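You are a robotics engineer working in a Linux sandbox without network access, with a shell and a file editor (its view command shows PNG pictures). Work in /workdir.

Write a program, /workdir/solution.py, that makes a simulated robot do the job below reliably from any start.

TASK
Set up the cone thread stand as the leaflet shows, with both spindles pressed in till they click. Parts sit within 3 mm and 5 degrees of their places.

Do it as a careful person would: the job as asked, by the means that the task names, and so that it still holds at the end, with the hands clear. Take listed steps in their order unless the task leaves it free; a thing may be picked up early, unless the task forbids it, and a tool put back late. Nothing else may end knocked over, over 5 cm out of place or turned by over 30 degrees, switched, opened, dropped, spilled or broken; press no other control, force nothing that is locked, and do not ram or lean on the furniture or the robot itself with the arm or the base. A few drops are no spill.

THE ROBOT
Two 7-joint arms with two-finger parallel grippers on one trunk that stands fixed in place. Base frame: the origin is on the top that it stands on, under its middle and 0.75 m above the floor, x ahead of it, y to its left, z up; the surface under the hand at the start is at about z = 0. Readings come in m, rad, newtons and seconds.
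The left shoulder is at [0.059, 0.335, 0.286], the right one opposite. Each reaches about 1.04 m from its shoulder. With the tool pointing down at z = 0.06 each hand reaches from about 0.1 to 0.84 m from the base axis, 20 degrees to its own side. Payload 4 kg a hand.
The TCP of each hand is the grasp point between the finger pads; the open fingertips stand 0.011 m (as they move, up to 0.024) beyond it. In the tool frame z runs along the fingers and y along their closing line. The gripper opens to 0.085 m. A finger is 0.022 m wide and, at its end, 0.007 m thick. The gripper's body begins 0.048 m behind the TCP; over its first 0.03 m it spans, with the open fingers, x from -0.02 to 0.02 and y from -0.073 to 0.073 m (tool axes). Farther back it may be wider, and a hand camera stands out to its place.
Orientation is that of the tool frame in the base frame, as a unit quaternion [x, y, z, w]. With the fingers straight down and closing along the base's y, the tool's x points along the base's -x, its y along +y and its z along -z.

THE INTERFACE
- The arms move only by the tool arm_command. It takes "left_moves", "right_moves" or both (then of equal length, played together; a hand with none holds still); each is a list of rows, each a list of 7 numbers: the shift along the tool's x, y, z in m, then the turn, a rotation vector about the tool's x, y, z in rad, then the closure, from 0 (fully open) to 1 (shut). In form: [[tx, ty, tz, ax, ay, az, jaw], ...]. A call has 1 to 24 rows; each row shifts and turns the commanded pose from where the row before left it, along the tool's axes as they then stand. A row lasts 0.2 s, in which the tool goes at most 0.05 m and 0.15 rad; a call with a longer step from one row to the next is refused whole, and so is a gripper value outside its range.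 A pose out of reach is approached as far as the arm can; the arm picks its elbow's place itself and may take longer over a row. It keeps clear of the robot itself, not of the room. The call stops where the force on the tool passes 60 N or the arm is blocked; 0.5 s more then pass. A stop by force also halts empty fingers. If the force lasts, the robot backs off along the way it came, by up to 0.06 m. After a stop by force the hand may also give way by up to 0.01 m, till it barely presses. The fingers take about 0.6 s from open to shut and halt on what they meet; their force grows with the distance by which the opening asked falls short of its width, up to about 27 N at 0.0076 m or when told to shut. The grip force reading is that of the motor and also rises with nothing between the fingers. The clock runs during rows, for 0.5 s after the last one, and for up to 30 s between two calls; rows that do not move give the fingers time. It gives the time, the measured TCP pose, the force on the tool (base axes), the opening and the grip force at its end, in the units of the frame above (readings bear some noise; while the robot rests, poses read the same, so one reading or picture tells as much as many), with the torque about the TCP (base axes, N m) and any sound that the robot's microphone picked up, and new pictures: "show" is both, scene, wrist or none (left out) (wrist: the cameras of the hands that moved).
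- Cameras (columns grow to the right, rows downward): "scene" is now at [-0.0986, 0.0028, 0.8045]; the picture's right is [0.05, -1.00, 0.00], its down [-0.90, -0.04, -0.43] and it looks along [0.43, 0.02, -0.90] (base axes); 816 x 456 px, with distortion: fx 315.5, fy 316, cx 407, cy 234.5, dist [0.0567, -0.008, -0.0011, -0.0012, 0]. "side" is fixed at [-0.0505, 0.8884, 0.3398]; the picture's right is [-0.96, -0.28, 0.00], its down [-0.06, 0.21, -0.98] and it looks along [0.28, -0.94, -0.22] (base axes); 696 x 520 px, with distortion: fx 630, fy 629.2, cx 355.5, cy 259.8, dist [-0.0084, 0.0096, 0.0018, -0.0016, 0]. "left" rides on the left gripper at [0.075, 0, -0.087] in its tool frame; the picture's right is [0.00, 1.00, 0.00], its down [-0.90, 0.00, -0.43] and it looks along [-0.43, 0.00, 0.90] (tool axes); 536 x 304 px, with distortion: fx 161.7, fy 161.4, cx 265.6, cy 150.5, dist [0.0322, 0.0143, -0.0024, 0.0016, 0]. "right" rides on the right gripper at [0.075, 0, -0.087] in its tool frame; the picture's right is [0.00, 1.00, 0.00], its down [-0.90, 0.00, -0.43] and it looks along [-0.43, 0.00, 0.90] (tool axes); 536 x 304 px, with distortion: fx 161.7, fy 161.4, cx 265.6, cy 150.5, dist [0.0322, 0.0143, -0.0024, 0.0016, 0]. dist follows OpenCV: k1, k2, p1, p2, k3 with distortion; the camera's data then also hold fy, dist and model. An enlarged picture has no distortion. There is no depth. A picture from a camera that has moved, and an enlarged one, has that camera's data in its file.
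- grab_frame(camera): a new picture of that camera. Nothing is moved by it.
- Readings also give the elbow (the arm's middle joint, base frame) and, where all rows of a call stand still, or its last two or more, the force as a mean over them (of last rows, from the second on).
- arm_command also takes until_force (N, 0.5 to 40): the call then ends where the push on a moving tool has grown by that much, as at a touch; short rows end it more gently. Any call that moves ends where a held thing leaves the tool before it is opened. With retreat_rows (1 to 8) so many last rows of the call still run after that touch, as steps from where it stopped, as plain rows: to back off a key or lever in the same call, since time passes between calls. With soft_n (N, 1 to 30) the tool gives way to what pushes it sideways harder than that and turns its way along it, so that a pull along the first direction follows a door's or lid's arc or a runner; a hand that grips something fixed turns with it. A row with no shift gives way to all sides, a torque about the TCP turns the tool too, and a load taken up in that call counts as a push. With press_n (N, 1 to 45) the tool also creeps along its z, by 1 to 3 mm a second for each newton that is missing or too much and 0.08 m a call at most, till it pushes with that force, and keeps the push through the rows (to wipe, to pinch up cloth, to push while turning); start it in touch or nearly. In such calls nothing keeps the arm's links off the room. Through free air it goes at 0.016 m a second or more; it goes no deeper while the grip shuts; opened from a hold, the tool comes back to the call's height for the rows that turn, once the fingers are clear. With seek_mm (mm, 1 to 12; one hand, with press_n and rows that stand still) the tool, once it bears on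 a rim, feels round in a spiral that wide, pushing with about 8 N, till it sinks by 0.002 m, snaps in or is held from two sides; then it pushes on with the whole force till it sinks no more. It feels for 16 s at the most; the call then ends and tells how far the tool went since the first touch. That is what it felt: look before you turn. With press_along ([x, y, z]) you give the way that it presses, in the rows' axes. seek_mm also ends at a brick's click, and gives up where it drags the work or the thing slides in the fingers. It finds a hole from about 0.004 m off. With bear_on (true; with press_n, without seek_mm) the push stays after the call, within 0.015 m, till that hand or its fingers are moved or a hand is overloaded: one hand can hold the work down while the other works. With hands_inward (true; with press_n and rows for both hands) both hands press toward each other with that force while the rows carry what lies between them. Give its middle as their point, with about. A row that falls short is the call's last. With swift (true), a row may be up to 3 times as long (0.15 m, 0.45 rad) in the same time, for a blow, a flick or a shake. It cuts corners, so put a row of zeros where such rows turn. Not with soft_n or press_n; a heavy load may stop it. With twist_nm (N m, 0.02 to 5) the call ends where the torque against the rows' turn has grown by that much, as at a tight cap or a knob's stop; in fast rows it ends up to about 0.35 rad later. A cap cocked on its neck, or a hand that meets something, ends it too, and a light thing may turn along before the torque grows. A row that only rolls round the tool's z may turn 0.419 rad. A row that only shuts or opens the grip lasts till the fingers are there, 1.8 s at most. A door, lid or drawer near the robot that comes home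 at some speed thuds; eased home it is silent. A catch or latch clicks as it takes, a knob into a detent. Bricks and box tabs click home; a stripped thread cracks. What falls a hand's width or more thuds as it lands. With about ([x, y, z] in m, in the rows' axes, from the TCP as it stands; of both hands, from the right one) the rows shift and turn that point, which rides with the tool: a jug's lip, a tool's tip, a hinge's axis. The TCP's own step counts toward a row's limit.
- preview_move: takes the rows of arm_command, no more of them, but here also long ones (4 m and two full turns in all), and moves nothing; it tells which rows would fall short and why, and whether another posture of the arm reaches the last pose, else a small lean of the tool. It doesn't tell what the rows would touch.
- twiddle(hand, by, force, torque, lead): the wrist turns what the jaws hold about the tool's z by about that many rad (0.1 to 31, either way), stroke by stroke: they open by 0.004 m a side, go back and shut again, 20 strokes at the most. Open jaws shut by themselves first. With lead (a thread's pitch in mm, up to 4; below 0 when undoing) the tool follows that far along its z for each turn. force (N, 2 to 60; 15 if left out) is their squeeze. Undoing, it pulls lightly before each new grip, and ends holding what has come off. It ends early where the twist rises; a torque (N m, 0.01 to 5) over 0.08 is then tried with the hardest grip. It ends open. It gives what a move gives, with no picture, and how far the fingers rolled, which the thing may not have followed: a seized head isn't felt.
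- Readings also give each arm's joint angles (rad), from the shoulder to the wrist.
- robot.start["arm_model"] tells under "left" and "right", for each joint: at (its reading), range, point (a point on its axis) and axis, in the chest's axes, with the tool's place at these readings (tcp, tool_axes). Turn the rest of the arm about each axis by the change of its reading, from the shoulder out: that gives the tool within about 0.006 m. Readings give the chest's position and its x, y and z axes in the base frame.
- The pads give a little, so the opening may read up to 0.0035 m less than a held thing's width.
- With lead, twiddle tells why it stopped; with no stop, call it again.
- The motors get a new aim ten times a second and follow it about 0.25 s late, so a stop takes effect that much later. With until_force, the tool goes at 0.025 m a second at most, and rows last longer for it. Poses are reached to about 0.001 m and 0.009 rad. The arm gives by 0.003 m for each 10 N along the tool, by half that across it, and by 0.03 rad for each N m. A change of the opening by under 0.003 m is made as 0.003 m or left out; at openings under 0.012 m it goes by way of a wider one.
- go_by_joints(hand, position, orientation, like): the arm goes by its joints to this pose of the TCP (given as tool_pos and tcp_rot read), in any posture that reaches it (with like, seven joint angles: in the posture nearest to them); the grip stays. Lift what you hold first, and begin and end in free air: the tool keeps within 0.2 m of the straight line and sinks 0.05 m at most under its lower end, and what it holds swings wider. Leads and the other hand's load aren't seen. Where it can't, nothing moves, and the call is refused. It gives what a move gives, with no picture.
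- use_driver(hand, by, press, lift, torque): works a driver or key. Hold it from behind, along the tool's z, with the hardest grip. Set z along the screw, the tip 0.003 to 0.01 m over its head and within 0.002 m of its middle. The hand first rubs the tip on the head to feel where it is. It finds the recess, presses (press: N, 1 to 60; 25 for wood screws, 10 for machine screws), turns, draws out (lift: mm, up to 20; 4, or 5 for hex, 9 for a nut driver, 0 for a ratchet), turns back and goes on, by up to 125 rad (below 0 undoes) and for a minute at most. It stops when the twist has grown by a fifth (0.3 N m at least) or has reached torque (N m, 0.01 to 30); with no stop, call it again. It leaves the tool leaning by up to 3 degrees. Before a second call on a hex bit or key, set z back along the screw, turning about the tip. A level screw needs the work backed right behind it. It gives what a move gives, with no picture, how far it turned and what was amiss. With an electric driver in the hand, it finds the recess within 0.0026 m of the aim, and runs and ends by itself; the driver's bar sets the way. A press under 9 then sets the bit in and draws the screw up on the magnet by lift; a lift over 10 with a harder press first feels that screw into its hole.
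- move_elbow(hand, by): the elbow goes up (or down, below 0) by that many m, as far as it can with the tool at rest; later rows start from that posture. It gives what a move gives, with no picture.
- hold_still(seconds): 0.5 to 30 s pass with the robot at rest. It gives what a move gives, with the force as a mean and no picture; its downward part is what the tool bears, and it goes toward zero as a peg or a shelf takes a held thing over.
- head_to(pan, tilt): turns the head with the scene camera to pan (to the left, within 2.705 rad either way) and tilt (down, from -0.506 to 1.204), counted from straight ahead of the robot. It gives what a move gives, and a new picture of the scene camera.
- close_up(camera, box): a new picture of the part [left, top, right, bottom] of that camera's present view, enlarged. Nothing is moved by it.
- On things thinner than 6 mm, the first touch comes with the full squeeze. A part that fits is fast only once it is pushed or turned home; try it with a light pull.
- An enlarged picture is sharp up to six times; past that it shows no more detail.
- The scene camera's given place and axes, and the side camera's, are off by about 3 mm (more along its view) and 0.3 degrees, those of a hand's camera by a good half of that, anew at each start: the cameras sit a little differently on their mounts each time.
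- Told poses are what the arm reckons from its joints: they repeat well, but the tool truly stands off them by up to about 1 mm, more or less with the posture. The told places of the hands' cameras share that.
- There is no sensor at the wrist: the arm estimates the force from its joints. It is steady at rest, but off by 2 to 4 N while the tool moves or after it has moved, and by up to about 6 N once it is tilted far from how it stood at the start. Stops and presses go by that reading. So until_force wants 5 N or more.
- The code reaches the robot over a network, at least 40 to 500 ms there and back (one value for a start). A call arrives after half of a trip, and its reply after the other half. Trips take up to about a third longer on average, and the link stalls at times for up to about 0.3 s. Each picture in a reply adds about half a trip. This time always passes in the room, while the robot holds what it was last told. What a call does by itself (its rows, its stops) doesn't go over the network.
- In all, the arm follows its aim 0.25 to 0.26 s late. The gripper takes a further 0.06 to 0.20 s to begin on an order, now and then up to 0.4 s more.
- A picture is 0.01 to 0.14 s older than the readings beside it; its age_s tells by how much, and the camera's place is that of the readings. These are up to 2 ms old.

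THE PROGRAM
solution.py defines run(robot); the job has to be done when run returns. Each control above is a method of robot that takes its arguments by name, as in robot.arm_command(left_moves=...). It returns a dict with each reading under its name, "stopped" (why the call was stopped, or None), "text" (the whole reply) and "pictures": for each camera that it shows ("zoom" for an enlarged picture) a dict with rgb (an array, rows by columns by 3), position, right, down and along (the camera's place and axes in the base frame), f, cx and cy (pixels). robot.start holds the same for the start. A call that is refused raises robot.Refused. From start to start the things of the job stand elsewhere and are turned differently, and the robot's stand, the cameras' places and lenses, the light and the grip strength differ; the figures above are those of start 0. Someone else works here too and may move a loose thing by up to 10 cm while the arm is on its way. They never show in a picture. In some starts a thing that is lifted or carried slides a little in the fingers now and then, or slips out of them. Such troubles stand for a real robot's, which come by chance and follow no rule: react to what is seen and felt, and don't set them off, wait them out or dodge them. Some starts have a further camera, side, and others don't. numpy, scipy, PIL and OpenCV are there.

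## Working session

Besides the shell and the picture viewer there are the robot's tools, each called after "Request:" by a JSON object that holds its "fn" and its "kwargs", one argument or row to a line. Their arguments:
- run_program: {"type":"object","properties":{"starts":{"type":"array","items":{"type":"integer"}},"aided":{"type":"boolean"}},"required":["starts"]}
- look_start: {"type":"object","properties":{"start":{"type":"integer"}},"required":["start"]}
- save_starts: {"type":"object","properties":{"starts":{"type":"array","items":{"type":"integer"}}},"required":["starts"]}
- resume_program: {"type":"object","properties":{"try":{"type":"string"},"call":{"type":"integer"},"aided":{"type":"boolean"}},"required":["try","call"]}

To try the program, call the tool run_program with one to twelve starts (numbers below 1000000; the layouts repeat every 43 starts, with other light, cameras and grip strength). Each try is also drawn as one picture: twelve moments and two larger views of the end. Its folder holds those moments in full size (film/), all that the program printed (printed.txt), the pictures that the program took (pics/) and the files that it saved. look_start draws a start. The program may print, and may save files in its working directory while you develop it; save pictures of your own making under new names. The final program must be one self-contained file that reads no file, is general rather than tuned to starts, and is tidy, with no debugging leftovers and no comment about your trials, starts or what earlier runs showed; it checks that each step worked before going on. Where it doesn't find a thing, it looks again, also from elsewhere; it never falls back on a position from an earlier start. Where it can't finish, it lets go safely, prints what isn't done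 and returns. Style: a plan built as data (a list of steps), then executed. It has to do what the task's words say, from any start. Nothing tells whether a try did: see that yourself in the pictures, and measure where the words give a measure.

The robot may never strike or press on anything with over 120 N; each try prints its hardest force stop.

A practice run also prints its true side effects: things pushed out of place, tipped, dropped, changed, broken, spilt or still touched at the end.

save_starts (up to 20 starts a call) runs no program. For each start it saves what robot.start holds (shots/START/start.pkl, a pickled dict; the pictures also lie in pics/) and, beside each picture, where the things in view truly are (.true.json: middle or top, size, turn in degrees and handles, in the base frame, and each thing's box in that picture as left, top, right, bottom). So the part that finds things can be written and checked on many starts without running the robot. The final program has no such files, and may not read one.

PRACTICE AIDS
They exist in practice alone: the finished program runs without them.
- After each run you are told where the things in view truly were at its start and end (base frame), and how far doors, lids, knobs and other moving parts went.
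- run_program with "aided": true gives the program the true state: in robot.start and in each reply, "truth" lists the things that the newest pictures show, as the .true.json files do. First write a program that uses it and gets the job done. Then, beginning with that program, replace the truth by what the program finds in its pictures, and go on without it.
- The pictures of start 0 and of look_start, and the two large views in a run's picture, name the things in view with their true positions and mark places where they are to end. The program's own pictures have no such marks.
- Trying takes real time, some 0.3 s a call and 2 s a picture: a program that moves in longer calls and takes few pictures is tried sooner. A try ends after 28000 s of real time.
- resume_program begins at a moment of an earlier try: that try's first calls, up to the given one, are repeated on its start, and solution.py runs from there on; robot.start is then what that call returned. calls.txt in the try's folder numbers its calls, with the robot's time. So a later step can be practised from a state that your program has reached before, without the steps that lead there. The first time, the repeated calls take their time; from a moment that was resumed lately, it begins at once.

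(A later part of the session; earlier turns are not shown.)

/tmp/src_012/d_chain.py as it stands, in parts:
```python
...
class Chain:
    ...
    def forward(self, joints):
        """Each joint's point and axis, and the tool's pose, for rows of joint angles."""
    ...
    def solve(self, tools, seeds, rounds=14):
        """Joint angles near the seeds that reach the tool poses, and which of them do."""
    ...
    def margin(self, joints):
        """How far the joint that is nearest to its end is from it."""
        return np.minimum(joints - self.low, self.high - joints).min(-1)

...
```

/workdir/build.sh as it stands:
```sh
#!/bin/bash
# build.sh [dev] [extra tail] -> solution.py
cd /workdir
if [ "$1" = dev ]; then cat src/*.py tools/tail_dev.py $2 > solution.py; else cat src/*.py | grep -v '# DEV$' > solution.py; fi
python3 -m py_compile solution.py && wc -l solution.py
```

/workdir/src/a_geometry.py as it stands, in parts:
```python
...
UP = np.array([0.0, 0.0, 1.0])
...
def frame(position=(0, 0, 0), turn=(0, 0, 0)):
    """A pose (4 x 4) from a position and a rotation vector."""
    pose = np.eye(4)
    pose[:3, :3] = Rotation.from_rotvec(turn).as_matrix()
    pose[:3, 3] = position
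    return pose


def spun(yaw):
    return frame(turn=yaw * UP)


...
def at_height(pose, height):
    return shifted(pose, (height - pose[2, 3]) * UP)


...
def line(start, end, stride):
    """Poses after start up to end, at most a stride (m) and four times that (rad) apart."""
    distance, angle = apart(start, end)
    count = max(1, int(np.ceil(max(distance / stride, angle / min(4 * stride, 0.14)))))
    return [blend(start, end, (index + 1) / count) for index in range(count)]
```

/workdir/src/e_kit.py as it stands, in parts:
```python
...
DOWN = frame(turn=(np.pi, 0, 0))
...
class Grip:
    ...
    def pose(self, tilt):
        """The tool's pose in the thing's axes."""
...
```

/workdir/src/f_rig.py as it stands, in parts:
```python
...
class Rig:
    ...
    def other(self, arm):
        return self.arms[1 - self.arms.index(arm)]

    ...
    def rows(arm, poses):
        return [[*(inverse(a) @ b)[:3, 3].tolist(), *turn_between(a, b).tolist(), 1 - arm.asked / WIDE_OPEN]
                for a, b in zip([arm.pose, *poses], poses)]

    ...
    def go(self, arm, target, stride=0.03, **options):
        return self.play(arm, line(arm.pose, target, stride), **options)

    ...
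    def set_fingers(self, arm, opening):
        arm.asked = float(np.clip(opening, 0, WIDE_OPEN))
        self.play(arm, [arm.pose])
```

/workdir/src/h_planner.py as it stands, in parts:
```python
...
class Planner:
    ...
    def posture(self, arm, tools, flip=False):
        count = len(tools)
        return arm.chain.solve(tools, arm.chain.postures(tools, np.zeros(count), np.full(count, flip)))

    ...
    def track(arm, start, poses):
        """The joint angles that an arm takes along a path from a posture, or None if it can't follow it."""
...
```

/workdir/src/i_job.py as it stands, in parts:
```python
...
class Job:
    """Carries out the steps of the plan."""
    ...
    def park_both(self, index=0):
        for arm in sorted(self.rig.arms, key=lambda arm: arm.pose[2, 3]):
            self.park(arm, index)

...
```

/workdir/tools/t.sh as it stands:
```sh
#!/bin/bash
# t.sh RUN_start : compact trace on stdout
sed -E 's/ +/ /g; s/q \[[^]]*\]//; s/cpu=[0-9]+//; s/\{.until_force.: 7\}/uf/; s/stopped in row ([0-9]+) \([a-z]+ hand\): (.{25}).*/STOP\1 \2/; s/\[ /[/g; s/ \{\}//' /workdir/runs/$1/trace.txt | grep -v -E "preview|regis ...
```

View /workdir/runs/020_start54/film.png

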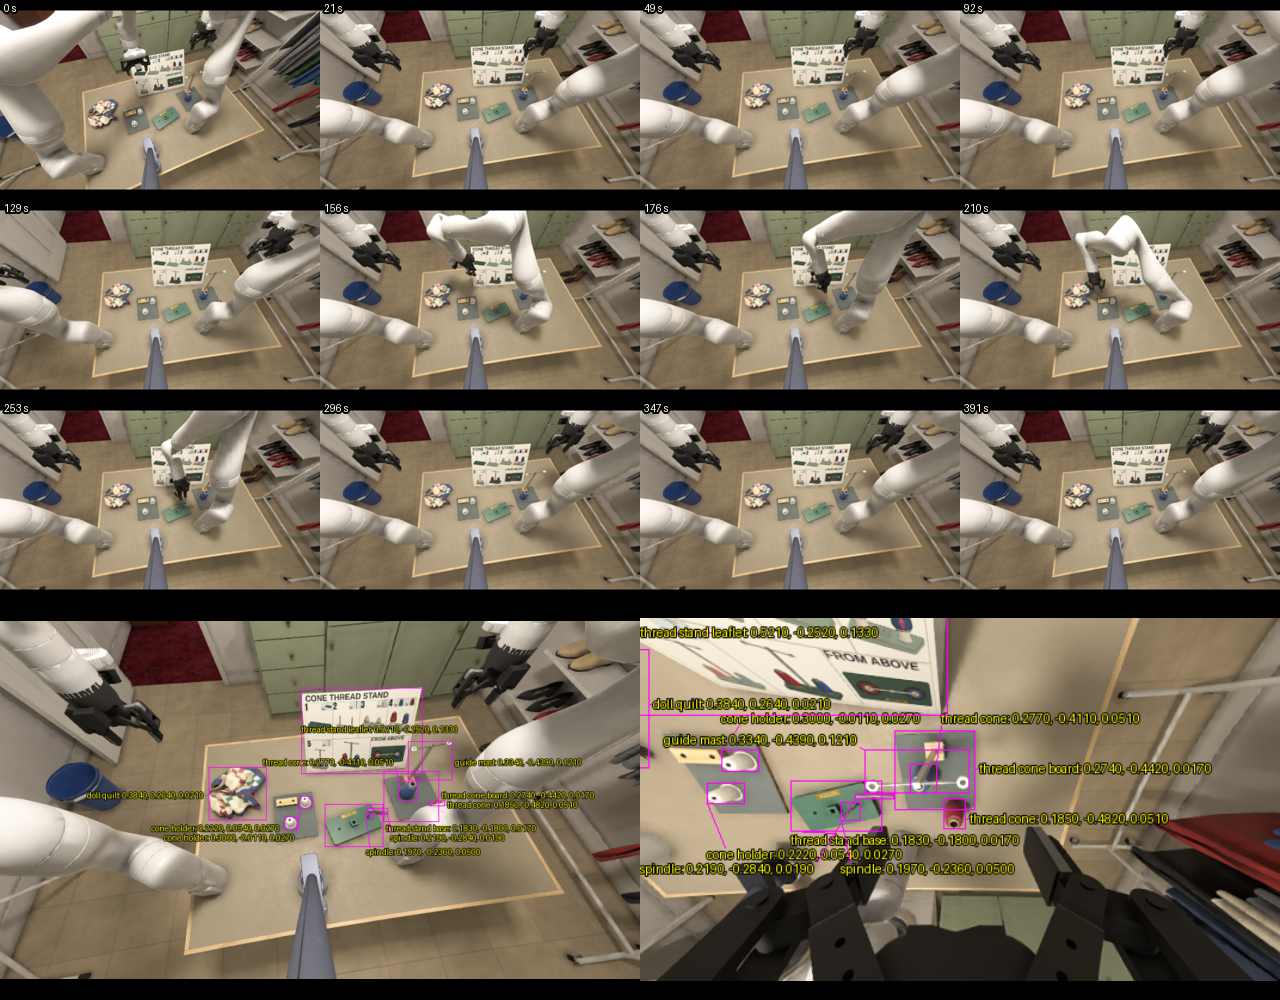

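View /workdir/runs/020_start66/film.png

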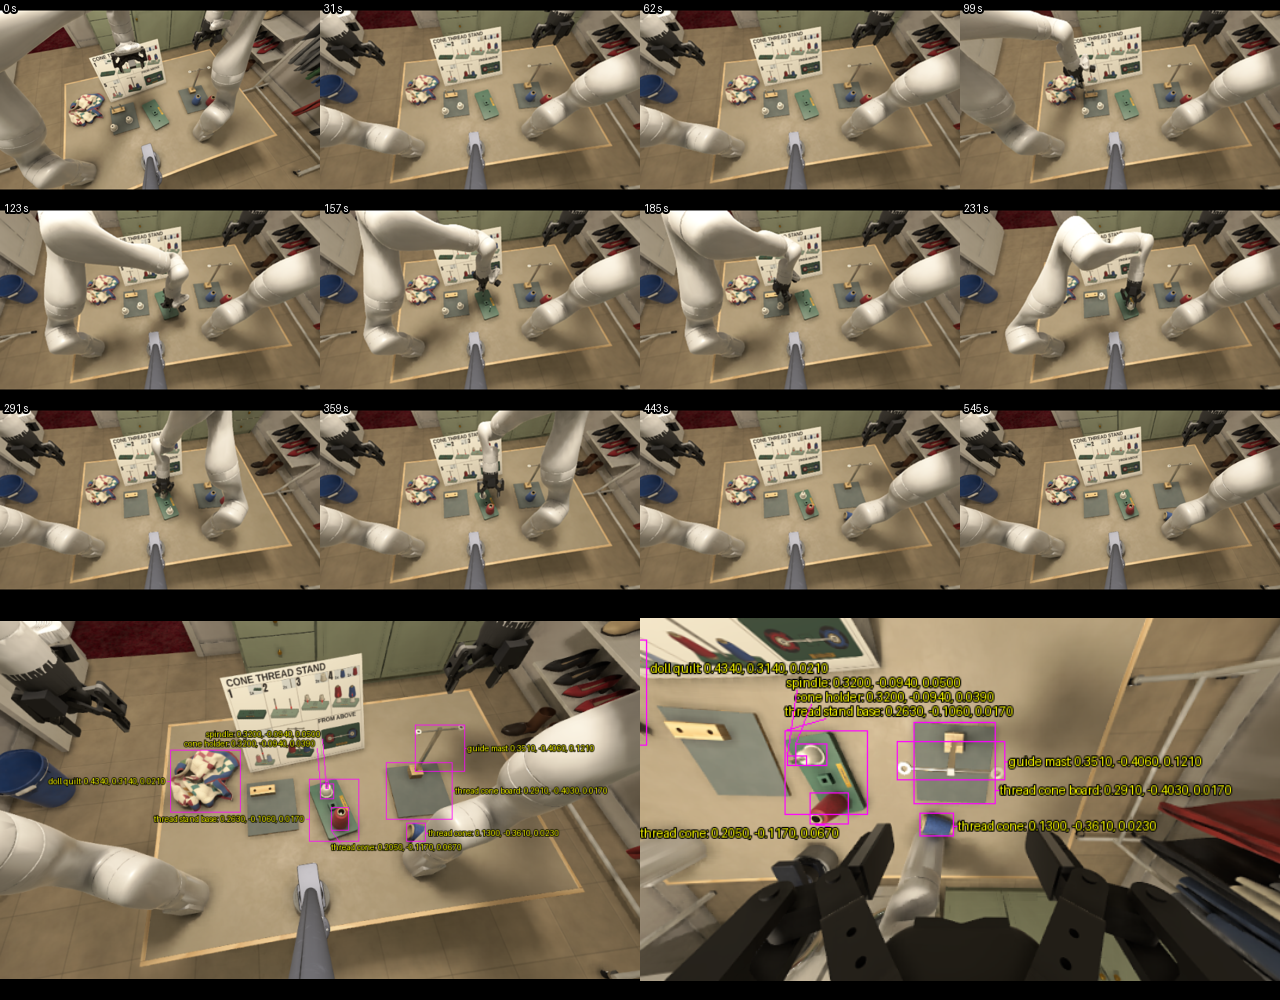

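```bash
cd /workdir; tools/t.sh 020_start54 | cut -c1-220 | head -40; echo; tools/t.sh 020_start66 | cut -c1-220 | grep -n -A25 -B14 "blue cone slipped" | head -60
```

```text
surveyed; missing: []
#68 t=148  left 9 [0.3504, 0.3693, 0.3697] F [-0.4, 1.0, 0.6] w 0.0851  
#69 t=150  right 1 [0.2999, -0.5801, 0.3694] F [1.4, 0.5, -0.3] w 0.0377  
#71 t=156  right 24 [0.4174, -0.045, 0.2208] F [-0.6, -1.1, -0.4] w 0.0377  
#72 t=158  right 7 [0.2974, 0.0797, 0.1641] F [-0.3, -1.5, -1.2] w 0.0377  
 fit184 follow SPINDLE ['r53', 's54'] q0.66/0.66 [0.66 0.66] [1. 1.] at [310.3 33.5 6.1] moved [1.1 -1.3 -0.4] lean 0.1
#75 t=161  right 1 [0.2974, 0.0794, 0.164] F [-0.3, -1.5, -0.9] w 0.0377  
#76 t=163  right 9 uf [0.3037, 0.0577, 0.1285] F [0.1, -1.0, -0.5] w 0.0377  
 fit185 follow SPINDLE ['r55'] q0.72/0.72 [0.72] [1.] at [310.9 32.1 6.1] moved [0.6 -1.4 -0. ] lean 0.2
#78 t=165  right 1 [0.3036, 0.0576, 0.1287] F [0.5, -1.0, -0.5] w 0.0377  
#79 t=167  right 9 uf [0.3097, 0.0378, 0.0922] F [-0.1, -0.7, 0.7] w 0.0377  
 fit186 follow SPINDLE ['r56'] q0.73/0.73 [0.73] [1.] at [311.2 31. 6.4] moved [0.3 -1.1 0.3] lean 0.2
#81 t=169  right 1 uf [0.3094, 0.037, 0.0923] F [0.1, -0.8, 0.9] w 0.0377  
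 grasp right spindle tilt 29 cost 1.6
#82 t=170  right 1 [0.3093, 0.0371, 0.0923] F [0.2, -0.9, 1.0] w 0.0078  
#83 t=172  right 3 [0.3091, 0.0367, 0.1251] F [-0.6, -2.2, -0.6] w 0.0078  
#85 t=176  right 18 [0.2571, -0.2249, 0.1983] F [1.0, 0.8, 0.5] w 0.0  STOP15 the held thing left the t
#86 t=178  right 1 [0.2571, -0.225, 0.1983] F [0.9, 0.7, 0.6] w 0.0281  
press the left spindle into the base: the spindle slipped out of the fingers
#88 t=182  right 14 [0.3497, -0.4903, 0.3702] F [1.2, -0.5, -0.6] w 0.0281  
#89 t=184  right 1 [0.35, -0.4899, 0.3698] F [1.2, -0.4, -0.6] w 0.0851  
 fit187 spot SPINDLE ['s59', 'l60'] q0.26/0.26 [0.2 0.32] [1. 1.] at [302.9 35.4 7.5] moved [-5.4 -0.3 0.1] lean 1.3
 fit188 spot SPINDLE ['s61', 'r62'] q0.24/0.24 [0.27 0.21] [1. 1.] at [200.6 -239. 5.2] moved [4.6 -2.8 -1.5] lean 3.4
 fit213 spot SPINDLE ['s63', 'r64'] q0.58/0.58 [0.51 0.64] [1. 1.] at [212.9 -324.5 0.3] moved [-6.1 2. -7. ] lean 80.9
 fit216 spot SPINDLE ['r65', 's66'] q0.47/0.47 [0.88 0.1 ] [0.88 1. ] at [250.1 -376.2 9.8] moved [0.4 -0.2 1.9] lean 92.1
 fit219 spot SPINDLE ['r67', 's68'] q0.47/0.47 [0.88 0.17] [0.66 0.91] at [253.2 -398.5 13.7] moved [1.9 -1.1 3.1] lean 91.1
 fit222 spot SPINDLE ['r69', 's70'] q0.42/0.42 [0.87 0.13] [0.66 1. ] at [250.3 -397.3 7.6] moved [0.6 -1.1 1. ] lean 91.8
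 fit225 spot SPINDLE ['s71', 'r72'] q0.65/0.65 [0.77 0.54] [1. 1.] at [214.2 -322.5 -0.1] moved [3.9 0.4 -7.7] lean 77.1
#106 t=198  right 1 [0.35, -0.4899, 0.3697] F [1.2, -0.5, -0.5] w 0.0377  
#108 t=204  right 24 [0.3653, 0.0274, 0.2096] F [-0.1, 0.2, -0.8] w 0.0381  
#109 t=205  right 3 [0.3571, 0.0852, 0.1609] F [-0.2, 0.6, -1.7] w 0.0381  
 fit228 follow SPINDLE ['r73', 's74'] q0.64/0.64 [0.65 0.64] [1. 1.] at [308.1 84.6 7. ] moved [-0.7 -0.1 0.8] lean 0.5
#112 t=207  right 1 [0.3551, 0.0852, 0.1621] F [0.1, 0.5, -1.5] w 0.0377  
#113 t=210  right 8 uf [0.3356, 0.0847, 0.1286] F [0.1, 1.1, -0.7] w 0.0377  
 fit229 follow SPINDLE ['r75'] q0.58/0.58 [0.58] [1.] at [308. 85.1 7.3] moved [-0.2 0.5 0.3] lean 0.3
#115 t=211  right 1 [0.3348, 0.0856, 0.129] F [0.6, 0.8, -0.2] w 0.0377  
#116 t=214  right 9 uf [0.3145, 0.0847, 0.0938] F [0.3, 0.5, -0.6] w 0.0377  
 fit230 follow SPINDLE ['r76'] q0.64/0.64 [0.64] [1.] at [306.4 84.9 6.8] moved [-1.5 -0.2 -0.5] lean 0.2
#118 t=216  right 1 uf [0.3126, 0.085, 0.0941] F [0.4, 0.4, -0.9] w 0.0377  
 grasp right spindle tilt 29 cost 1.7

189-#250 t=365  right 24 [0.2567, -0.4386, 0.1883] F [-0.6, 0.0, 1.5] w 0.076  
190-#251 t=367  right 4 [0.256, -0.4338, 0.1392] F [-0.9, -0.5, 1.1] w 0.076  
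191- fit224 follow BLUE_CONE ['r117', 's118'] q0.63/0.62 [0.66 0.6 ] [1. 1.] at [257.5 -392.1 8.4] moved [0.4 0.1 1.2] lean 0.8
192-#254 t=369  right 1 [0.2584, -0.4328, 0.1394] F [-0.5, 0.7, 2.0] w 0.076  
193-#255 t=372  right 8 uf [0.2586, -0.4136, 0.1056] F [0.0, -0.9, 1.7] w 0.076  
194- fit225 follow BLUE_CONE ['r119'] q0.69/0.68 [0.69] [1.] at [257.9 -391.6 8. ] moved [0.4 0.5 -0.3] lean 0.4
195-#257 t=373  right 1 [0.2576, -0.4136, 0.106] F [0.8, 0.8, 1.4] w 0.076  
196-#258 t=376  right 9 uf [0.2587, -0.3941, 0.0709] F [-0.7, -0.6, 1.3] w 0.076  
197- fit226 follow BLUE_CONE ['r120'] q0.70/0.70 [0.7] [0.94] at [258. -390.9 8.2] moved [0.1 0.8 0.2] lean 0.8
198- grasp right blue cone tilt 29 cost 2.3
199-#260 t=378  right 1 [0.2588, -0.3941, 0.0711] F [-0.1, -0.4, 0.9] w 0.0456  
200-#261 t=379  right 3 [0.2581, -0.3945, 0.1028] F [0.2, 1.0, -1.6] w 0.0456  
201-#263 t=383  right 24 [0.2682, -0.3327, 0.2408] F [-0.6, -0.3, 1.0] w 0.0317  STOP14 the held thing left the t
202-#264 t=385  right 1 [0.2682, -0.3327, 0.2407] F [0.0, 0.1, 0.7] w 0.0656  
203:set the blue cone on the right holder: the blue cone slipped out of the fingers
204-#266 t=388  right 10 [0.3497, -0.416, 0.3707] F [-0.8, 0.4, -2.1] w 0.0656  
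205-#267 t=389  right 1 [0.3497, -0.4165, 0.37] F [-0.7, 1.2, -0.2] w 0.0851  
206- fit227 spot BLUE_CONE ['s123', 'r124'] q0.25/0.21 [0.25 0.25] [1. 1.] at [319.3 -95. 21.4] moved [-1.1 -0.6 -2.3] lean 1.6
207- fit236 spot BLUE_CONE ['r125', 'l126'] q0.63/0.60 [0.75 0.52] [0.57 0.72] at [142.3 -320.8 25.4] moved [-2.3 0.7 -2.2] lean 95.0
208-set the blue cone on the right holder: no way to move the blue cone
209- fit237 spot BLUE_CONE ['s129', 'r130'] q0.27/0.21 [0.27 0.26] [1. 1.] at [319.2 -95.1 22.2] moved [-1.3 -0.7 -1.5] lean 3.6
210- fit246 spot BLUE_CONE ['s131', 'r132'] q0.41/0.37 [0.2 0.57] [0.56 0.7 ] at [120. -392.3 35.5] moved [4. -0.6 5.8] lean 80.5
211- fit247 spot BLUE_CONE ['r133', 'l134'] q0.55/0.52 [0.7 0.44] [0.59 0.75] at [143.7 -321.1 26.4] moved [1.7 -4.3 0.1] lean 95.6
212- fit248 spot BLUE_CONE ['s135', 'r136'] q0.38/0.35 [0.2 0.54] [0.65 0.7 ] at [140.5 -322.7 22.9] moved [0.1 0. 1.2] lean 70.3
213-#285 t=406  right 5 [0.2999, -0.3597, 0.2602] F [0.0, -1.1, 1.6] w 0.0851  
214- fit249 spot BLUE_CONE ['r139', 's140'] q0.23/0.18 [0.22 0.24] [1. 1.] at [319.2 -95.9 23.8] moved [-1.3 -1.5 0.1] lean 2.9
215- fit258 spot BLUE_CONE ['r141', 'l142'] q0.59/0.57 [0.67 0.52] [0.55 0.73] at [142.3 -320.8 25.5] moved [-3.1 1.3 -3.6] lean 94.8
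216- fit259 spot BLUE_CONE ['r143', 'l144'] q0.37/0.35 [0.5 0.24] [0.74 0.78] at [114.1 -396.1 30.5] moved [-2.8 0.9 -3.3] lean 99.6
217- fit260 spot BLUE_CONE ['r145', 's146'] q0.29/0.26 [0.39 0.18] [0.64 0.58] at [115.2 -384.4 23.5] moved [1. 1.1 2. ] lean 67.8
218-set the blue cone on the right holder: no way to move the blue cone
219-#297 t=419  right 5 [0.351, -0.4157, 0.3704] F [0.3, 0.6, -1.0] w 0.0851  
220- fit261 spot BLUE_CONE ['s149', 'r150'] q0.27/0.22 [0.27 0.27] [1. 1.] at [319. -94.7 21.2] moved [-1.5 -0.3 -2.5] lean 4.2
221- fit270 spot BLUE_CONE ['s151', 'r152'] q0.38/0.36 [0.17 0.55] [0.56 0.71] at [120.3 -392.6 36. ] moved [4. -0.7 6.2] lean 80.8
222- fit271 spot BLUE_CONE ['r153', 'l154'] q0.56/0.53 [0.75 0.42] [0.58 0.76] at [143.8 -321.1 26.4] moved [0.9 -6.8 -1.3] lean 95.6
223- fit272 spot BLUE_CONE ['s155', 'r156'] q0.37/0.35 [0.19 0.54] [0.64 0.7 ] at [140.1 -323.7 22.3] moved [-0.2 -0.6 0.9] lean 68.2
224-#309 t=427  right 6 [0.2996, -0.3599, 0.2591] F [1.3, 0.1, 0.6] w 0.0851  
225- fit273 spot BLUE_CONE ['r159', 's160'] q0.23/0.19 [0.21 0.26] [1. 1.] at [319.2 -94.6 22.5] moved [-1.2 -0.2 -1.2] lean 1.1
226- fit282 spot BLUE_CONE ['r161', 'l162'] q0.57/0.55 [0.63 0.53] [0.56 0.73] at [142.4 -320.6 25.5] moved [-3.3 1.3 -3.6] lean 94.7
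227- fit283 spot BLUE_CONE ['r163', 's164'] q0.28/0.25 [0.38 0.16] [0.69 0.57] at [117.6 -388. 29.2] moved [3.5 -2.2 7.9] lean 75.5
228- fit284 spot BLUE_CONE ['r165', 's166'] q0.37/0.29 [0.46 0.22] [0.73 0.47] at [138.8 -321.8 18.8] moved [0.1 -1.1 1. ] lean 64.9
```

```bash
cd /workdir && tools/t.sh 020_start64 | cut -c1-200 | awk '/red cone slipped/{f=1} f' | grep -v " spot .* q0\.[0-4]" | head -40; grep -c preview runs/020_start64/trace.txt; grep preview runs/020_start64/trace.txt | cut -d' ' -f3- | cut -c1-200 | sort | uniq -c | sort -rn | head -5; cat tools/kin.py
```

```text
set the red cone on the left holder: the red cone slipped out of the fingers
#226 t=383  left 24 [0.3676, 0.3316, 0.3912] F [1.9, -0.8, 1.4] w 0.068  
#227 t=385  left 3 [0.3505, 0.3708, 0.3675] F [3.0, -1.1, 1.9] w 0.068  
#228 t=386  left 1 [0.3507, 0.3706, 0.3677] F [3.1, -1.1, 1.8] w 0.0847  
 fit219 spot RED_CONE ['s107', 'r108'] q0.70/0.70 [0.66 0.75] [1. 0.81] at [127.9 -240.2 28.2] moved [-1.4 1.5 -0.9] lean 95.0
#235 t=399  right 1 [0.35, -0.3693, 0.37] F [0.7, 0.5, 2.3] w 0.0792  
#267 t=425  right 1 [0.3499, -0.3693, 0.37] F [0.7, 0.6, 2.4] w 0.0851  
#268 t=426  left 1 [0.3507, 0.3706, 0.3677] F [3.2, -1.3, 1.8] w 0.0788  
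#285 t=439  left 1 [0.3507, 0.3706, 0.3676] F [3.2, -1.3, 1.8] w 0.0847  
#286 t=440  right 1 [0.3499, -0.3694, 0.3699] F [0.6, 0.6, 2.4] w 0.0792  
#292 t=447  right 1 [0.3499, -0.3694, 0.3699] F [0.6, 0.5, 2.3] w 0.0851  
#293 t=448  left 1 [0.3507, 0.3706, 0.3676] F [3.1, -1.2, 1.8] w 0.0788  
#347 t=484  left 1 [0.3507, 0.3705, 0.3676] F [3.2, -1.3, 1.8] w 0.0847  
#348 t=485  right 1 [0.3499, -0.3694, 0.3699] F [0.6, 0.4, 2.4] w 0.0792  
#380 t=510  right 1 [0.3499, -0.3694, 0.3698] F [0.6, 0.5, 2.4] w 0.0851  
#381 t=511  left 1 [0.3507, 0.3705, 0.3676] F [3.2, -1.3, 1.6] w 0.0788  
#403 t=526  left 1 [0.3507, 0.3705, 0.3675] F [3.3, -1.3, 1.7] w 0.0847  
#404 t=527  right 1 [0.3499, -0.3694, 0.3698] F [0.6, 0.5, 2.4] w 0.0792  
#411 t=534  right 1 [0.3499, -0.3694, 0.3698] F [0.6, 0.5, 2.4] w 0.0851  
#412 t=535  left 1 [0.3507, 0.3705, 0.3675] F [3.3, -1.3, 1.6] w 0.0788  
set the red cone on the left holder: no way to move the red cone
#457 t=565  left 1 [0.3506, 0.3705, 0.3679] F [3.0, -1.2, 1.5] w 0.0847  
 fit229 spot RED_CONE ['s113', 'r114'] q0.69/0.69 [0.65 0.74] [1. 0.81] at [128. -240.2 28.4] moved [-1.4 1.5 -0.9] lean 95.0
#464 t=576  right 1 [0.3499, -0.3694, 0.3697] F [0.6, 0.6, 2.4] w 0.0792  
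#496 t=600  right 1 [0.3498, -0.3694, 0.3697] F [0.5, 0.5, 2.6] w 0.0851  
#497 t=602  left 1 [0.3506, 0.3704, 0.3679] F [3.1, -1.2, 1.5] w 0.0788  
#512 t=613  left 1 [0.3506, 0.3704, 0.3679] F [3.1, -1.2, 1.5] w 0.0847  
#513 t=614  right 1 [0.3498, -0.3694, 0.3696] F [0.5, 0.4, 2.5] w 0.0792  
#519 t=620  right 1 [0.3498, -0.3695, 0.3696] F [0.5, 0.4, 2.4] w 0.0851  
#520 t=622  left 1 [0.3506, 0.3704, 0.3678] F [3.1, -1.2, 1.4] w 0.0788  
#575 t=657  left 1 [0.3506, 0.3704, 0.3678] F [3.0, -1.2, 1.5] w 0.0847  
#576 t=659  right 1 [0.3497, -0.3694, 0.37] F [0.5, -0.6, 3.6] w 0.0792  
#610 t=683  right 1 [0.3497, -0.3694, 0.37] F [0.5, -0.5, 3.6] w 0.0851  
#611 t=685  left 1 [0.3507, 0.3704, 0.3677] F [3.1, -1.2, 1.5] w 0.0788  
#633 t=700  left 1 [0.3507, 0.3704, 0.3677] F [3.0, -1.2, 1.5] w 0.0847  
#634 t=701  right 1 [0.3497, -0.3695, 0.37] F [0.4, -0.5, 3.6] w 0.0792  
#640 t=706  right 1 [0.3497, -0.3695, 0.3699] F [0.4, -0.5, 3.6] w 0.0851  
#641 t=708  left 1 [0.3507, 0.3704, 0.3677] F [3.0, -1.2, 1.5] w 0.0788  
set the red cone on the left holder: no way to move the red cone
#688 t=739  left 1 [0.3507, 0.3703, 0.3676] F [3.0, -1.2, 1.5] w 0.0847  
1529
    162 ["left hand would fall short: row 24 (row 24: the arm would meet the robot's body; short by 0.01 m and 0.0 rad; no clear posture reaches the last pose from here; it does with the tool turned by [-0.07
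    147 ["right hand would fall short: row 24 (row 24: the arm would meet the robot's body; short by 0.012 m and 0.0 rad; no clear posture reaches the last pose from here; it does with the tool turned by [-0.
    138 ["left hand would fall short: row 24 (row 24: the arm would meet the robot's body; short by 0.011 m and 0.0 rad; no clear posture reaches the last pose from here; it does with the tool turned by [-0.0
    119 ["right hand would fall short: row 24 (row 24: the arm would meet the robot's body; short by 0.011 m and 0.0 rad; no clear posture reaches the last pose from here; it does with the tool turned by [-0.
    103 ["left hand would fall short: row 24 (row 24: the arm would meet the robot's body; short by 0.016 m and 0.0 rad; no clear posture reaches the last pose from here; it does with the tool turned by [-0.4
# kinematic harness: kin.py mode seeds...   mode: plain | drop:KIND | move
exec(open('/workdir/tools/dev.py').read())
import json,traceback
_p=print
def layout(s,rng):
    T={}
    for f in glob.glob(f'/workdir/shots/{s}/pics/*.true.json'):
        for t in json.load(open(f))['things']: T[(t['name'],tuple(t['centre']))]=t
    g=lambda n:[t for k,t in T.items() if k[0]==n]
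    W={}
    W['leaflet']=[tpose(g('thread stand leaflet')[0])];W['base']=[tpose(g('thread stand base')[0])]
    W['spindle board']=[tpose(g('spindle board')[0])];W['mast board']=[tpose(g('thread cone board')[0])]
    W['mast']=[W['mast board'][0]@frame([0,.06,.008])]
    W['spindle']=[W['spindle board'][0]@frame([x,.055,.008]) for x in (0,-.05)]
    def rp(t,c):
        if t['tilt']<3: return frame(np.array(t['centre'])-c*MM*UP)
        h=rng.uniform(0,7)
        if 55<t['tilt']<80: d=W['base'][0][:2,3]-t['centre'][:2]; l=carry(inverse(W['base'][0]),t['centre']); h=yaw_of(W['base'][0])-np.sign(l[1])*np.pi/2
        return frame(t['centre'],h*UP)@frame(turn=(0,t['tilt']*DEG,0))@frame(-c*MM*UP)
    c=[rp(t,42.5) for t in g('thread cone')]
    while len(c)<2: c.append(frame([.2,-.45,0]))
    if rng.random()<.5: c=c[::-1]
    W['red cone']=c[:1];W['blue cone']=c[1:2];W['holder']=[rp(t,18.5) for t in g('cone holder')]
    return W
class Fake:
    class Refused(Exception): pass
    def __init__(s,n): s.start=pickle.load(open(f'/workdir/shots/{n}/start.pkl','rb'));s.t=0
def trial(n,mode,seed=0,verbose=False):
    rng=np.random.default_rng(n*100+seed);W=layout(n,rng)
    if seed==0:
        for f in sorted(glob.glob(f'/workdir/runs/*_start{n}/survey.pkl'))[-1:]:
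            S=pickle.load(open(f,'rb'))
            for name in ('red cone','blue cone','holder'):
                if all(k for m,k,p in S if m==name): W[name]=[p for m,k,p in S if m==name]
    robot=Fake(n);job=Job(robot);rig,bench=job.rig,job.bench
    true={p:W[p.name].pop(0) for p in bench.parts};log=[];st=dict(left=1 if ':' in mode else 0,rows=0,worst=1,who='')
    want=mode.split(':')[-1].replace('_',' ')
    def scatter(part,at,spread):
        for _ in range(500):
            k=part.kind;stance={HOLDER:[frame(),resting(103,18,[0],18)[0],resting(103,18,[0],18)[0],resting(180,18.5,[0],18.5)[0]],MAST:[k.stances[0]]*4+[frame(),resting(73,43,[0],130)[0]]}.get(k,k.stances)
            stance=stance[rng.integers(len(stance))] if mode.startswith('drop') else at_height(spun(0)@frame(turn=turn_between(frame(),true[part]))@frame(),true[part][2,3])
            p=frame([*(at[:2]+rng.normal(size=2)*spread),0],rng.uniform(0,7)*UP)@stance
            oth=[Thing(o.shape,true[o]) for o in bench.parts if o is not part]
            for dz in (0,.008):
                q=shifted(p,dz*UP);b=placed(part.shape.balls,q[None])
                if gaps(b,oth+rig.head+[a.column for a in rig.arms]).min()>-0.0005 and .06<q[0,3]<.46: true[part]=q;log.append('>%s %s lean %d'%(part.name,np.round(part.middle(q)[:2,3],2),lean_of(q)/DEG));return
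    def play(arm,poses,**o):
        for i,pose in enumerate(poses):
            if o:
                b=placed(fingers(round(arm.opening)).balls,pose[None])
                if arm.part: b=np.concatenate([b,placed(arm.part.shape.balls,(pose@arm.hold)[None])],1)
                if (b[...,2]-b[...,3]).min()<0.0005 and pose[2,3]<arm.pose[2,3]: return True
            (q,),(ok,)=arm.chain.solve(pose[None],arm.joints[None]);st['rows']+=1
            if not ok or arm.chain.margin(q)<0: raise Trouble(f'{arm.name} fell short {np.round(q,1)}')
            arm.pose,arm.joints=pose,q
            oth=[Thing(p.shape,true[p]) for p in bench.parts if p is not arm.part]
            r=job.planner.room(arm,pose[None],q[None],arm.opening,oth)[0][1:]
            if r.min()<st['worst'] and arm.asked>=arm.opening-1 or arm.part and r.min()<st['worst']: st['worst']=r.min();st['who']=(['self']+[p.name for p in bench.parts if p is not arm.part])[r.argmin()]+'@'+'.'.join(f.name for f in traceback.extract_stack()[-5:-1])
            if arm.part:
                true[arm.part]=arm.part.pose=pose@arm.hold
                if mode.startswith('drop') and st['left'] and arm.part.name==want and len(poses)>5 and not o and rng.random()<.12:
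                    st['left']-=1;part,arm.part=arm.part,None;part.known=False;scatter(part,part.middle()[:3,3],.04);arm.asked=arm.opening=min(85,arm.gripped+20);raise Trouble('slipped')
        return False
    def set_fingers(arm,w):
        arm.asked=float(np.clip(w,0,85));arm.opening=w+14 if sys._getframe(1).f_code.co_name=='grip' else arm.asked
    def spot(part,views): bench.put(part,true[part]);return True
    def follow(part,cams,slack):
        if mode.startswith('move') and st['left'] and part.name==want:
            st['left']-=1;part.known=False;old=true[part];scatter(part,old[:3,3],.05);raise Trouble('moved')
    def lower(arm,mouth,h): rig.go(arm,shifted(arm.pose,(h-arm.part.pose[2,3])*UP),.02);rig.clicked=True;return True
    rig.play,rig.set_fingers,bench.spot,bench.follow,job.lower=play,set_fingers,spot,follow,lower
    rig.reaches=lambda *a:True;rig.swing=lambda arm,q:(log.append('SWING'),setattr(arm,'joints',q),setattr(arm,'pose',arm.chain.forward(q)[2][0]));rig.calibrate=rig.turn_head=rig.look=lambda *a:None
    bench.gauge=lambda part,arm,pl:Match(true[part],np.zeros(6),np.ones(1),np.ones(1),np.ones(1))
    globals()['print']=lambda *a:None if str(a[0]).startswith(('  ','done')) else log.append(' '.join(map(str,a)).split(': ')[-1] if not str(a[0]).startswith('not done') else 'FAIL')
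    J=Job;globals()['Job']=lambda r:job;t=time.process_time()
    g=job.grip
    def grip(arm,part,grasp):
        g(arm,part,grasp)
        if verbose: log.append('[%s %s tilt %d cost %.1f]'%(arm.name[0],part.name,lean_of(grasp.pose@DOWN)/DEG,grasp.cost))
    job.grip=grip
    try: run(robot)
    except Exception: traceback.print_exc()
    globals()['Job']=J;globals()['print']=_p
    short=[k+('*%d'%len(v) if len(v)>1 else '') for k,v in ((k,list(v)) for k,v in itertools.groupby(log))]
    return dict(ok='FAIL' not in log,text='%d/%d %s cpu %.0f rows %d gap %.1f %s | %s'%(n,seed,mode,time.process_time()-t,st['rows'],st['worst']*1000,st['who'],'; '.join(short)[:420]),log=log,worst=st['worst'])
if __name__=='__main__':
    from multiprocessing import Pool
    mode=sys.argv[1];jobs=[(int(a.split('/')[0]),mode,int((a+'/0').split('/')[1]),'-v' in sys.argv) for a in sys.argv[2:] if a[0]!='-'] or [(n,mode,0,'-v' in sys.argv) for n in range(43)]
    with Pool(2) as P: R=P.starmap(trial,jobs,1)
    for r in R:
        if '-v' in sys.argv or not r['ok'] or len(r['log'])>(2 if ':' in mode else 0) or r['worst']<-0.001: _p(r['text'])
    _p('ok',sum(r['ok'] for r in R),'of',len(R))
```

```bash
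cd /workdir && cat src/a_geometry.py src/b_shapes.py src/d_chain.py
```

```text
import functools
import itertools
import re
from dataclasses import dataclass

import cv2
import numpy as np
from scipy.ndimage import gaussian_filter1d, maximum_filter1d
from scipy.spatial.transform import Rotation

HANDS = ("left", "right")
UP = np.array([0.0, 0.0, 1.0])
MM = 0.001
DEG = np.pi / 180
WIDE_OPEN = 85


# ---------------------------------------------------------------- geometry

def unit(v):
    v = np.asarray(v, float)
    return v / np.maximum(np.linalg.norm(v, axis=-1, keepdims=True), 1e-12)


def frame(position=(0, 0, 0), turn=(0, 0, 0)):
    """A pose (4 x 4) from a position and a rotation vector."""
    pose = np.eye(4)
    pose[:3, :3] = Rotation.from_rotvec(turn).as_matrix()
    pose[:3, 3] = position
    return pose


def spun(yaw):
    return frame(turn=yaw * UP)


def inverse(pose):
    back = np.eye(4)
    back[:3, :3] = pose[:3, :3].T
    back[:3, 3] = -pose[:3, 3] @ pose[:3, :3]
    return back


def carry(pose, points):
    """Points given in a pose's own axes, in the axes that the pose is given in."""
    return np.asarray(points) @ pose[:3, :3].T + pose[:3, 3]


def shifted(pose, by):
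    return frame(by) @ pose


def at_height(pose, height):
    return shifted(pose, (height - pose[2, 3]) * UP)


def turn_between(a, b):
    """The rotation vector, in a's axes, that turns pose a into pose b."""
    return Rotation.from_matrix(a[:3, :3].T @ b[:3, :3]).as_rotvec()


def apart(a, b):
    """Distance and angle between two poses."""
    return np.linalg.norm(a[:3, 3] - b[:3, 3]), np.linalg.norm(turn_between(a, b))


def blend(a, b, share):
    pose = a @ frame(turn=share * turn_between(a, b))
    pose[:3, 3] += share * (b[:3, 3] - a[:3, 3])
    return pose


def lean_of(pose):
    return float(np.arccos(np.clip(pose[2, 2], -1, 1)))


def yaw_of(pose):
    return float(np.arctan2(pose[1, 0], pose[0, 0]))


def circle(count):
    return np.arange(count) * 2 * np.pi / count


def line(start, end, stride):
    """Poses after start up to end, at most a stride (m) and four times that (rad) apart."""
    distance, angle = apart(start, end)
    count = max(1, int(np.ceil(max(distance / stride, angle / min(4 * stride, 0.14)))))
    return [blend(start, end, (index + 1) / count) for index in range(count)]


# ---------------------------------------------------------------- shapes of the things

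class Shape:
    """A rigid thing: solids for distances and lines of sight, edge samples for its outline."""

    SPACING = 3 * MM

    def __init__(self, tone=None):
        self.tone = None if tone is None else np.array(tone, np.float32)
        self.solids = []
        self.hulls = []
        self.edges = np.zeros((0, 4, 3))
        self.sharp = np.zeros(0, bool)
        self.length = np.zeros(0)
        self.toned = np.zeros(0, bool)
        self.balls = np.zeros((0, 4))

    def body(self, profile, half=(0, 0), at=(0, 0, 0), turn=(0, 0, 0), sharp=(0, -1), toned=True):
        """Add a rectangle of these half sides, widened at each height by the profile's (radius, z); in mm."""
        profile, half, place = MM * np.array(profile, float), MM * np.array(half), frame(MM * np.array(at), turn)
        rings = np.array([self.ring(half, radius, z, profile[:, 0].max() > 0) for radius, z in profile])
        around = np.roll(rings, -1, 1) - rings
        rise = np.diff(rings, axis=0)
        faces = unit(np.cross(around[1:] + around[:-1], rise))
        cap = np.broadcast_to(UP, faces[:1].shape)
        normals = np.concatenate([-cap, faces, cap])
        creases = {index % len(rings) for index in sharp}
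        for k, ring in enumerate(rings):
            self.lines(place, ring, around[k], normals[k], normals[k + 1], k in creases, toned)
        for k, face in enumerate(faces):
            self.lines(place, rings[k], rise[k], face, np.roll(face, 1, 0), len(face) == 4, toned)
        for k, ((r0, z0), (r1, z1)) in enumerate(zip(profile, profile[1:])):
            if z1 > z0:
                self.solids.append((inverse(place), half, r0, r1, z0, z1))
                self.hulls.append(carry(place, rings[k:k + 2].reshape(-1, 3)))
                self.fill(place, half, r0, r1, z0, z1)
        return self

    def block(self, x, y, z, **more):
        """Add a box from its ranges along x, y and z in mm."""
        return self.body([(0, z[0]), (0, z[1])], half=(np.ptp(x) / 2, np.ptp(y) / 2),
                         at=(np.mean(x), np.mean(y), 0), **more)

    def mark(self, at, radius=0, half=(0, 0), facing=1):
        """Add the outline of a hole or label on a level face; in mm."""
        ring = self.ring(MM * np.array(half), MM * radius, 0, radius > 0)
        normal = np.broadcast_to(facing * UP, ring.shape)
        self.lines(frame(MM * np.array(at)), ring, np.roll(ring, -1, 0) - ring, normal, normal, True, False)
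        return self

    @staticmethod
    def ring(half, radius, z, rounded):
        angles = circle(48 if rounded else 4) + (np.pi / 48 if rounded else np.pi / 4)
        outward = np.stack([np.cos(angles), np.sin(angles)], 1)
        return np.column_stack([np.sign(outward) * half + radius * outward, np.full(len(angles), z)])

    def lines(self, place, starts, spans, faces_a, faces_b, sharp, toned):
        lengths = np.linalg.norm(spans, axis=1)
        counts = np.ceil(lengths / self.SPACING).astype(int)
        line = np.repeat(np.arange(len(counts)), counts)
        share = np.concatenate([(np.arange(count) + 0.5) / count for count in counts])
        samples = np.stack([starts[line] + share[:, None] * spans[line], unit(spans[line]),
                            faces_a[line], faces_b[line]], 1) @ place[:3, :3].T
        samples[:, 0] += place[:3, 3]
        self.edges = np.concatenate([self.edges, samples])
        self.sharp = np.append(self.sharp, np.full(len(line), sharp))
        self.toned = np.append(self.toned, np.full(len(line), toned))
        self.length = np.append(self.length, lengths[line] / counts[line])

    def fill(self, place, half, r0, r1, z0, z1):
        """Add balls (x, y, z, radius) that stand in for a solid when it moves among others."""
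        sides = np.array([*(half + min(r0, r1)), (z1 - z0) / 2])
        radius = max(sides.min(), 2 * MM)
        grids = [np.linspace(radius - side, side - radius, int(np.ceil(2 * (side - radius) / max(radius, 6 * MM))) + 1)
                 if side > radius else [0.0] for side in sides]
        centres = np.array(list(itertools.product(*grids))) + (z0 + z1) / 2 * UP
        slack = np.linalg.norm(np.maximum(np.abs(centres[:, :2]) - half, 0), axis=1) - max(r0, r1)
        centres = centres[slack <= 0]
        self.balls = np.concatenate([self.balls, np.column_stack([carry(place, centres), [radius] * len(centres)])])

    def distance(self, points):
        """Signed distance of points, given in the shape's own axes."""
        nearest = np.inf
        for back, half, r0, r1, z0, z1 in self.solids:
            x, y, z = np.moveaxis(carry(back, points), -1, 0)
            dx, dy = np.abs(x) - half[0], np.abs(y) - half[1]
            side = np.hypot(np.maximum(dx, 0), np.maximum(dy, 0)) + np.minimum(np.maximum(dx, dy), 0)
            side -= r0 + (r1 - r0) * np.clip((z - z0) / (z1 - z0), 0, 1)
            end = np.maximum(z0 - z, z - z1)
            outside = np.hypot(np.maximum(side, 0), np.maximum(end, 0))
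            nearest = np.minimum(nearest, outside + np.minimum(np.maximum(side, end), 0))
        return nearest


@dataclass(eq=False)
class Thing:
    """A shape at a pose."""
    shape: Shape
    pose: np.ndarray

    def distance(self, points):
        return self.shape.distance(carry(inverse(self.pose), points))


def hulls_of(things):
    """The corners of each solid of some things, where they are."""
    return [carry(thing.pose, hull) for thing in things for hull in thing.shape.hulls]


# ---------------------------------------------------------------- arm kinematics

class Chain:
    """Forward and inverse kinematics of one arm, for many postures at once."""

    def __init__(self, model, chest):
        self.at = np.array(model["at"])
        self.low, self.high = np.array(model["range"]).T
        self.points = carry(chest, model["point"])
        self.axes = unit(np.array(model["axis"]) @ chest[:3, :3].T)
        tool = frame(model["tcp"], Rotation.from_matrix(np.array(model["tool_axes"]).T).as_rotvec())
        self.tool = chest @ tool
        self.shoulder = self.points[1]

    def forward(self, joints):
        """Each joint's point and axis, and the tool's pose, for rows of joint angles."""
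        angles = np.atleast_2d(joints) - self.at
        turn = np.tile(np.eye(3), (len(angles), 1, 1))
        shift = np.zeros((len(angles), 3))
        points, axes = [], []
        for angle, point, axis in zip(angles.T, self.points, self.axes):
            points.append(turn @ point + shift)
            axes.append(turn @ axis)
            cross = np.cross(np.eye(3), axis)
            angle = angle[:, None, None]
            turn = turn @ (np.eye(3) + np.sin(angle) * cross + (1 - np.cos(angle)) * (cross @ cross))
            shift = points[-1] - turn @ point
        tools = np.tile(np.eye(4), (len(angles), 1, 1))
        tools[:, :3, :3] = turn @ self.tool[:3, :3]
        tools[:, :3, 3] = turn @ self.tool[:3, 3] + shift
        return np.stack(points, 1), np.stack(axes, 1), tools

    def solve(self, tools, seeds, rounds=14):
        """Joint angles near the seeds that reach the tool poses, and which of them do."""
        joints = np.array(seeds, float)
        for _ in range(rounds):
            points, axes, now = self.forward(joints)
            turn = Rotation.from_matrix(tools[:, :3, :3] @ now[:, :3, :3].transpose(0, 2, 1)).as_rotvec()
            error = np.concatenate([tools[:, :3, 3] - now[:, :3, 3], 0.3 * turn], 1)
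            if np.abs(error).max() < 1e-4:
                break
            slope = np.concatenate([np.cross(axes, now[:, None, :3, 3] - points), 0.3 * axes], 2)
            normal = slope.transpose(0, 2, 1) @ slope + 1e-4 * np.eye(6)
            step = (slope @ np.linalg.solve(normal, error[..., None]))[..., 0]
            joints += step / np.maximum(1, np.abs(step).max(1, keepdims=True) / 0.6)
        return joints, np.abs(error).max(1) < MM

    def margin(self, joints):
        """How far the joint that is nearest to its end is from it."""
        return np.minimum(joints - self.low, self.high - joints).min(-1)

    def postures(self, tools, swivel, flip):
        """First guesses for the joints: the elbow up and swung by swivel, the wrist flipped or not."""
        points, axes, rest = (each[0] for each in self.forward(np.zeros(7)))
        upper, fore, hand = np.diff([*points[1::2, 2], rest[2, 3]])
        line = tools[:, :3, 3] - hand * tools[:, :3, 2] - self.shoulder
        reach = np.clip(np.linalg.norm(line, axis=1, keepdims=True), upper - fore + 0.01, upper + fore - 0.001)
        line = unit(line)
        side = unit(np.cross(UP, line))
        bulge = np.cos(swivel)[:, None] * np.cross(line, side) + np.sin(swivel)[:, None] * side
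        along = (upper ** 2 - fore ** 2 + reach ** 2) / (2 * reach)
        first = (along * line + np.sqrt(upper ** 2 - along ** 2) * bulge) / upper
        second = (reach * line - upper * first) / fore
        hinge = unit(np.cross(first, second))
        arm = np.stack([np.cross(hinge, first), hinge, first], 2)
        forearm = np.stack([np.cross(hinge, second), hinge, second], 2)
        wrist = forearm.transpose(0, 2, 1) @ tools[:, :3, :3] @ rest[:3, :3].T
        elbow = np.arccos(np.clip((first * second).sum(1, keepdims=True), -1, 1))
        behind = (first[:, :2] * line[:, :2]).sum(1) < 0
        joints = np.hstack([self.ball_joint(arm, behind), elbow, self.ball_joint(wrist, flip)])
        joints[:, ::2] *= np.sign(axes[::2, 2])
        return joints

    @staticmethod
    def ball_joint(turns, flip):
        """The roll, bend and roll that make up each turn."""
        sign = np.where(flip, -1.0, 1.0)
        return np.stack([np.arctan2(sign * turns[:, 1, 2], sign * turns[:, 0, 2]),
                         sign * np.arccos(np.clip(turns[:, 2, 2], -1, 1)),
                         np.arctan2(sign * turns[:, 2, 1], -sign * turns[:, 2, 0])], 1)
```

```bash
cd /workdir && cat > /tmp/exp.py <<'EOF'

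def run(robot):
    job = Job(robot); rig, planner = job.rig, job.planner
    for arm in rig.arms: rig.go(arm, at_height(arm.pose, max(arm.pose[2, 3], 0.33)))
    job.park_both()
    rng = np.random.default_rng(1); out = []
    right = rig.arms[1]
    for opening in (0, 76):
        for arm in rig.arms:
            rig.set_fingers(arm, opening)
            for centre, count in ((right.chain.shoulder, 110), (np.zeros(3), 40)):
                n = 0
                while n < count:
                    a = rng.uniform(-1.7, 1.7); r = rng.uniform(0.07, 0.19)
                    pos = centre * [1, 1, 0] + [r * np.cos(a), r * np.sin(a), rng.uniform(0.03, 0.06)]
                    h = rng.uniform(0, 7)
                    tool = frame(pos, rng.uniform(0, 1.2) * np.array([np.cos(h), np.sin(h), 0])) @ DOWN @ spun(rng.uniform(0, 7))
                    joints, ok = planner.posture(arm, tool[None])
                    if not ok[0] or arm.chain.margin(joints)[0] < 0.1: continue
                    room = planner.room(arm, tool[None], joints, opening, [])[0]
                    if not 0 < room[1] < 0.0265 + 0 * n and rng.random() > 0.25 * (room[1] > 0): continue
                    back = tool @ frame(-0.1 * UP)
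                    jb = arm.chain.solve(back[None], joints)[0][0]
                    path = list(arm.chain.forward(np.linspace(arm.joints, jb, 19)[1:])[2]) + line(back, tool, 0.02)[:6]
                    path[-1] = tool
                    js = planner.track(arm, arm.joints, path)
                    if js is None: continue
                    text = robot.preview_move(**{arm.name + "_moves": rig.rows(arm, path)})["text"]
                    out.append(dict(arm=arm.name, opening=opening, path=path, joints=js, text=text, other=rig.other(arm).joints, otherpose=rig.other(arm).pose)); n += 1
            rig.set_fingers(arm, 85)
    pickle.dump(out, open("probe.pkl", "wb"))
EOF
./build.sh dev /tmp/exp.py
```

```text
1924 solution.py
```

Request:
{"fn": "run_program", "kwargs": {
  "starts": [21],
  "aided": true
}}

```text
start 21: the program ran to its end; ended at 159 s after 616 calls; force stops 0; side effects: none; picture: runs/021_start21/film.png
truly, at the start (base frame, m): thread stand base middle [0.286, 0.016, 0.017], turned 16.0 degrees; cone holder middle [0.204, 0.318, 0.027], turned -90.0 degrees; thread cone middle [0.081, -0.217, 0.043], turned -131.0 degrees; cone holder middle [0.167, 0.217, 0.027], turned -52.0 degrees; thread cone middle [0.246, -0.129, 0.051], turned -155.0 degrees; guide mast middle [0.329, -0.194, 0.121], turned -84.0 degrees; spindle middle [0.304, 0.329, 0.051], turned -90.0 degrees; spindle middle [0.304, 0.279, 0.051], turned -90.0 degrees; thread stand leaflet middle [0.517, 0.069, 0.133], turned -93.0 degrees; spindle board middle [0.249, 0.278, 0.012], turned -90.0 degrees; thread cone board middle [0.269, -0.2, 0.017], turned -84.0 degrees
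truly, at the end (base frame, m): thread stand base middle [0.286, 0.016, 0.017], turned 16.0 degrees; cone holder middle [0.204, 0.318, 0.027], turned -90.0 degrees; thread cone middle [0.081, -0.217, 0.043], turned -131.0 degrees; cone holder middle [0.167, 0.217, 0.027], turned -52.0 degrees; thread cone middle [0.246, -0.129, 0.051], turned -155.0 degrees; guide mast middle [0.329, -0.194, 0.121], turned -84.0 degrees; spindle middle [0.304, 0.329, 0.051], turned -90.0 degrees; spindle middle [0.304, 0.279, 0.051], turned -90.0 degrees; doll quilt middle [0.384, 0.514, 0.021], its own corners [[0.357, 0.55, 0.001], [0.293, 0.418, 0.013], [0.444, 0.426, 0.001], [0.398, 0.603, 0.005]], 28% lying open; spindle board middle [0.249, 0.278, 0.012], turned -90.0 degrees; thread cone board middle [0.269, -0.2, 0.017], turned -84.0 degrees; thread stand leaflet middle [0.517, 0.069, 0.133], turned -93.0 degrees
```

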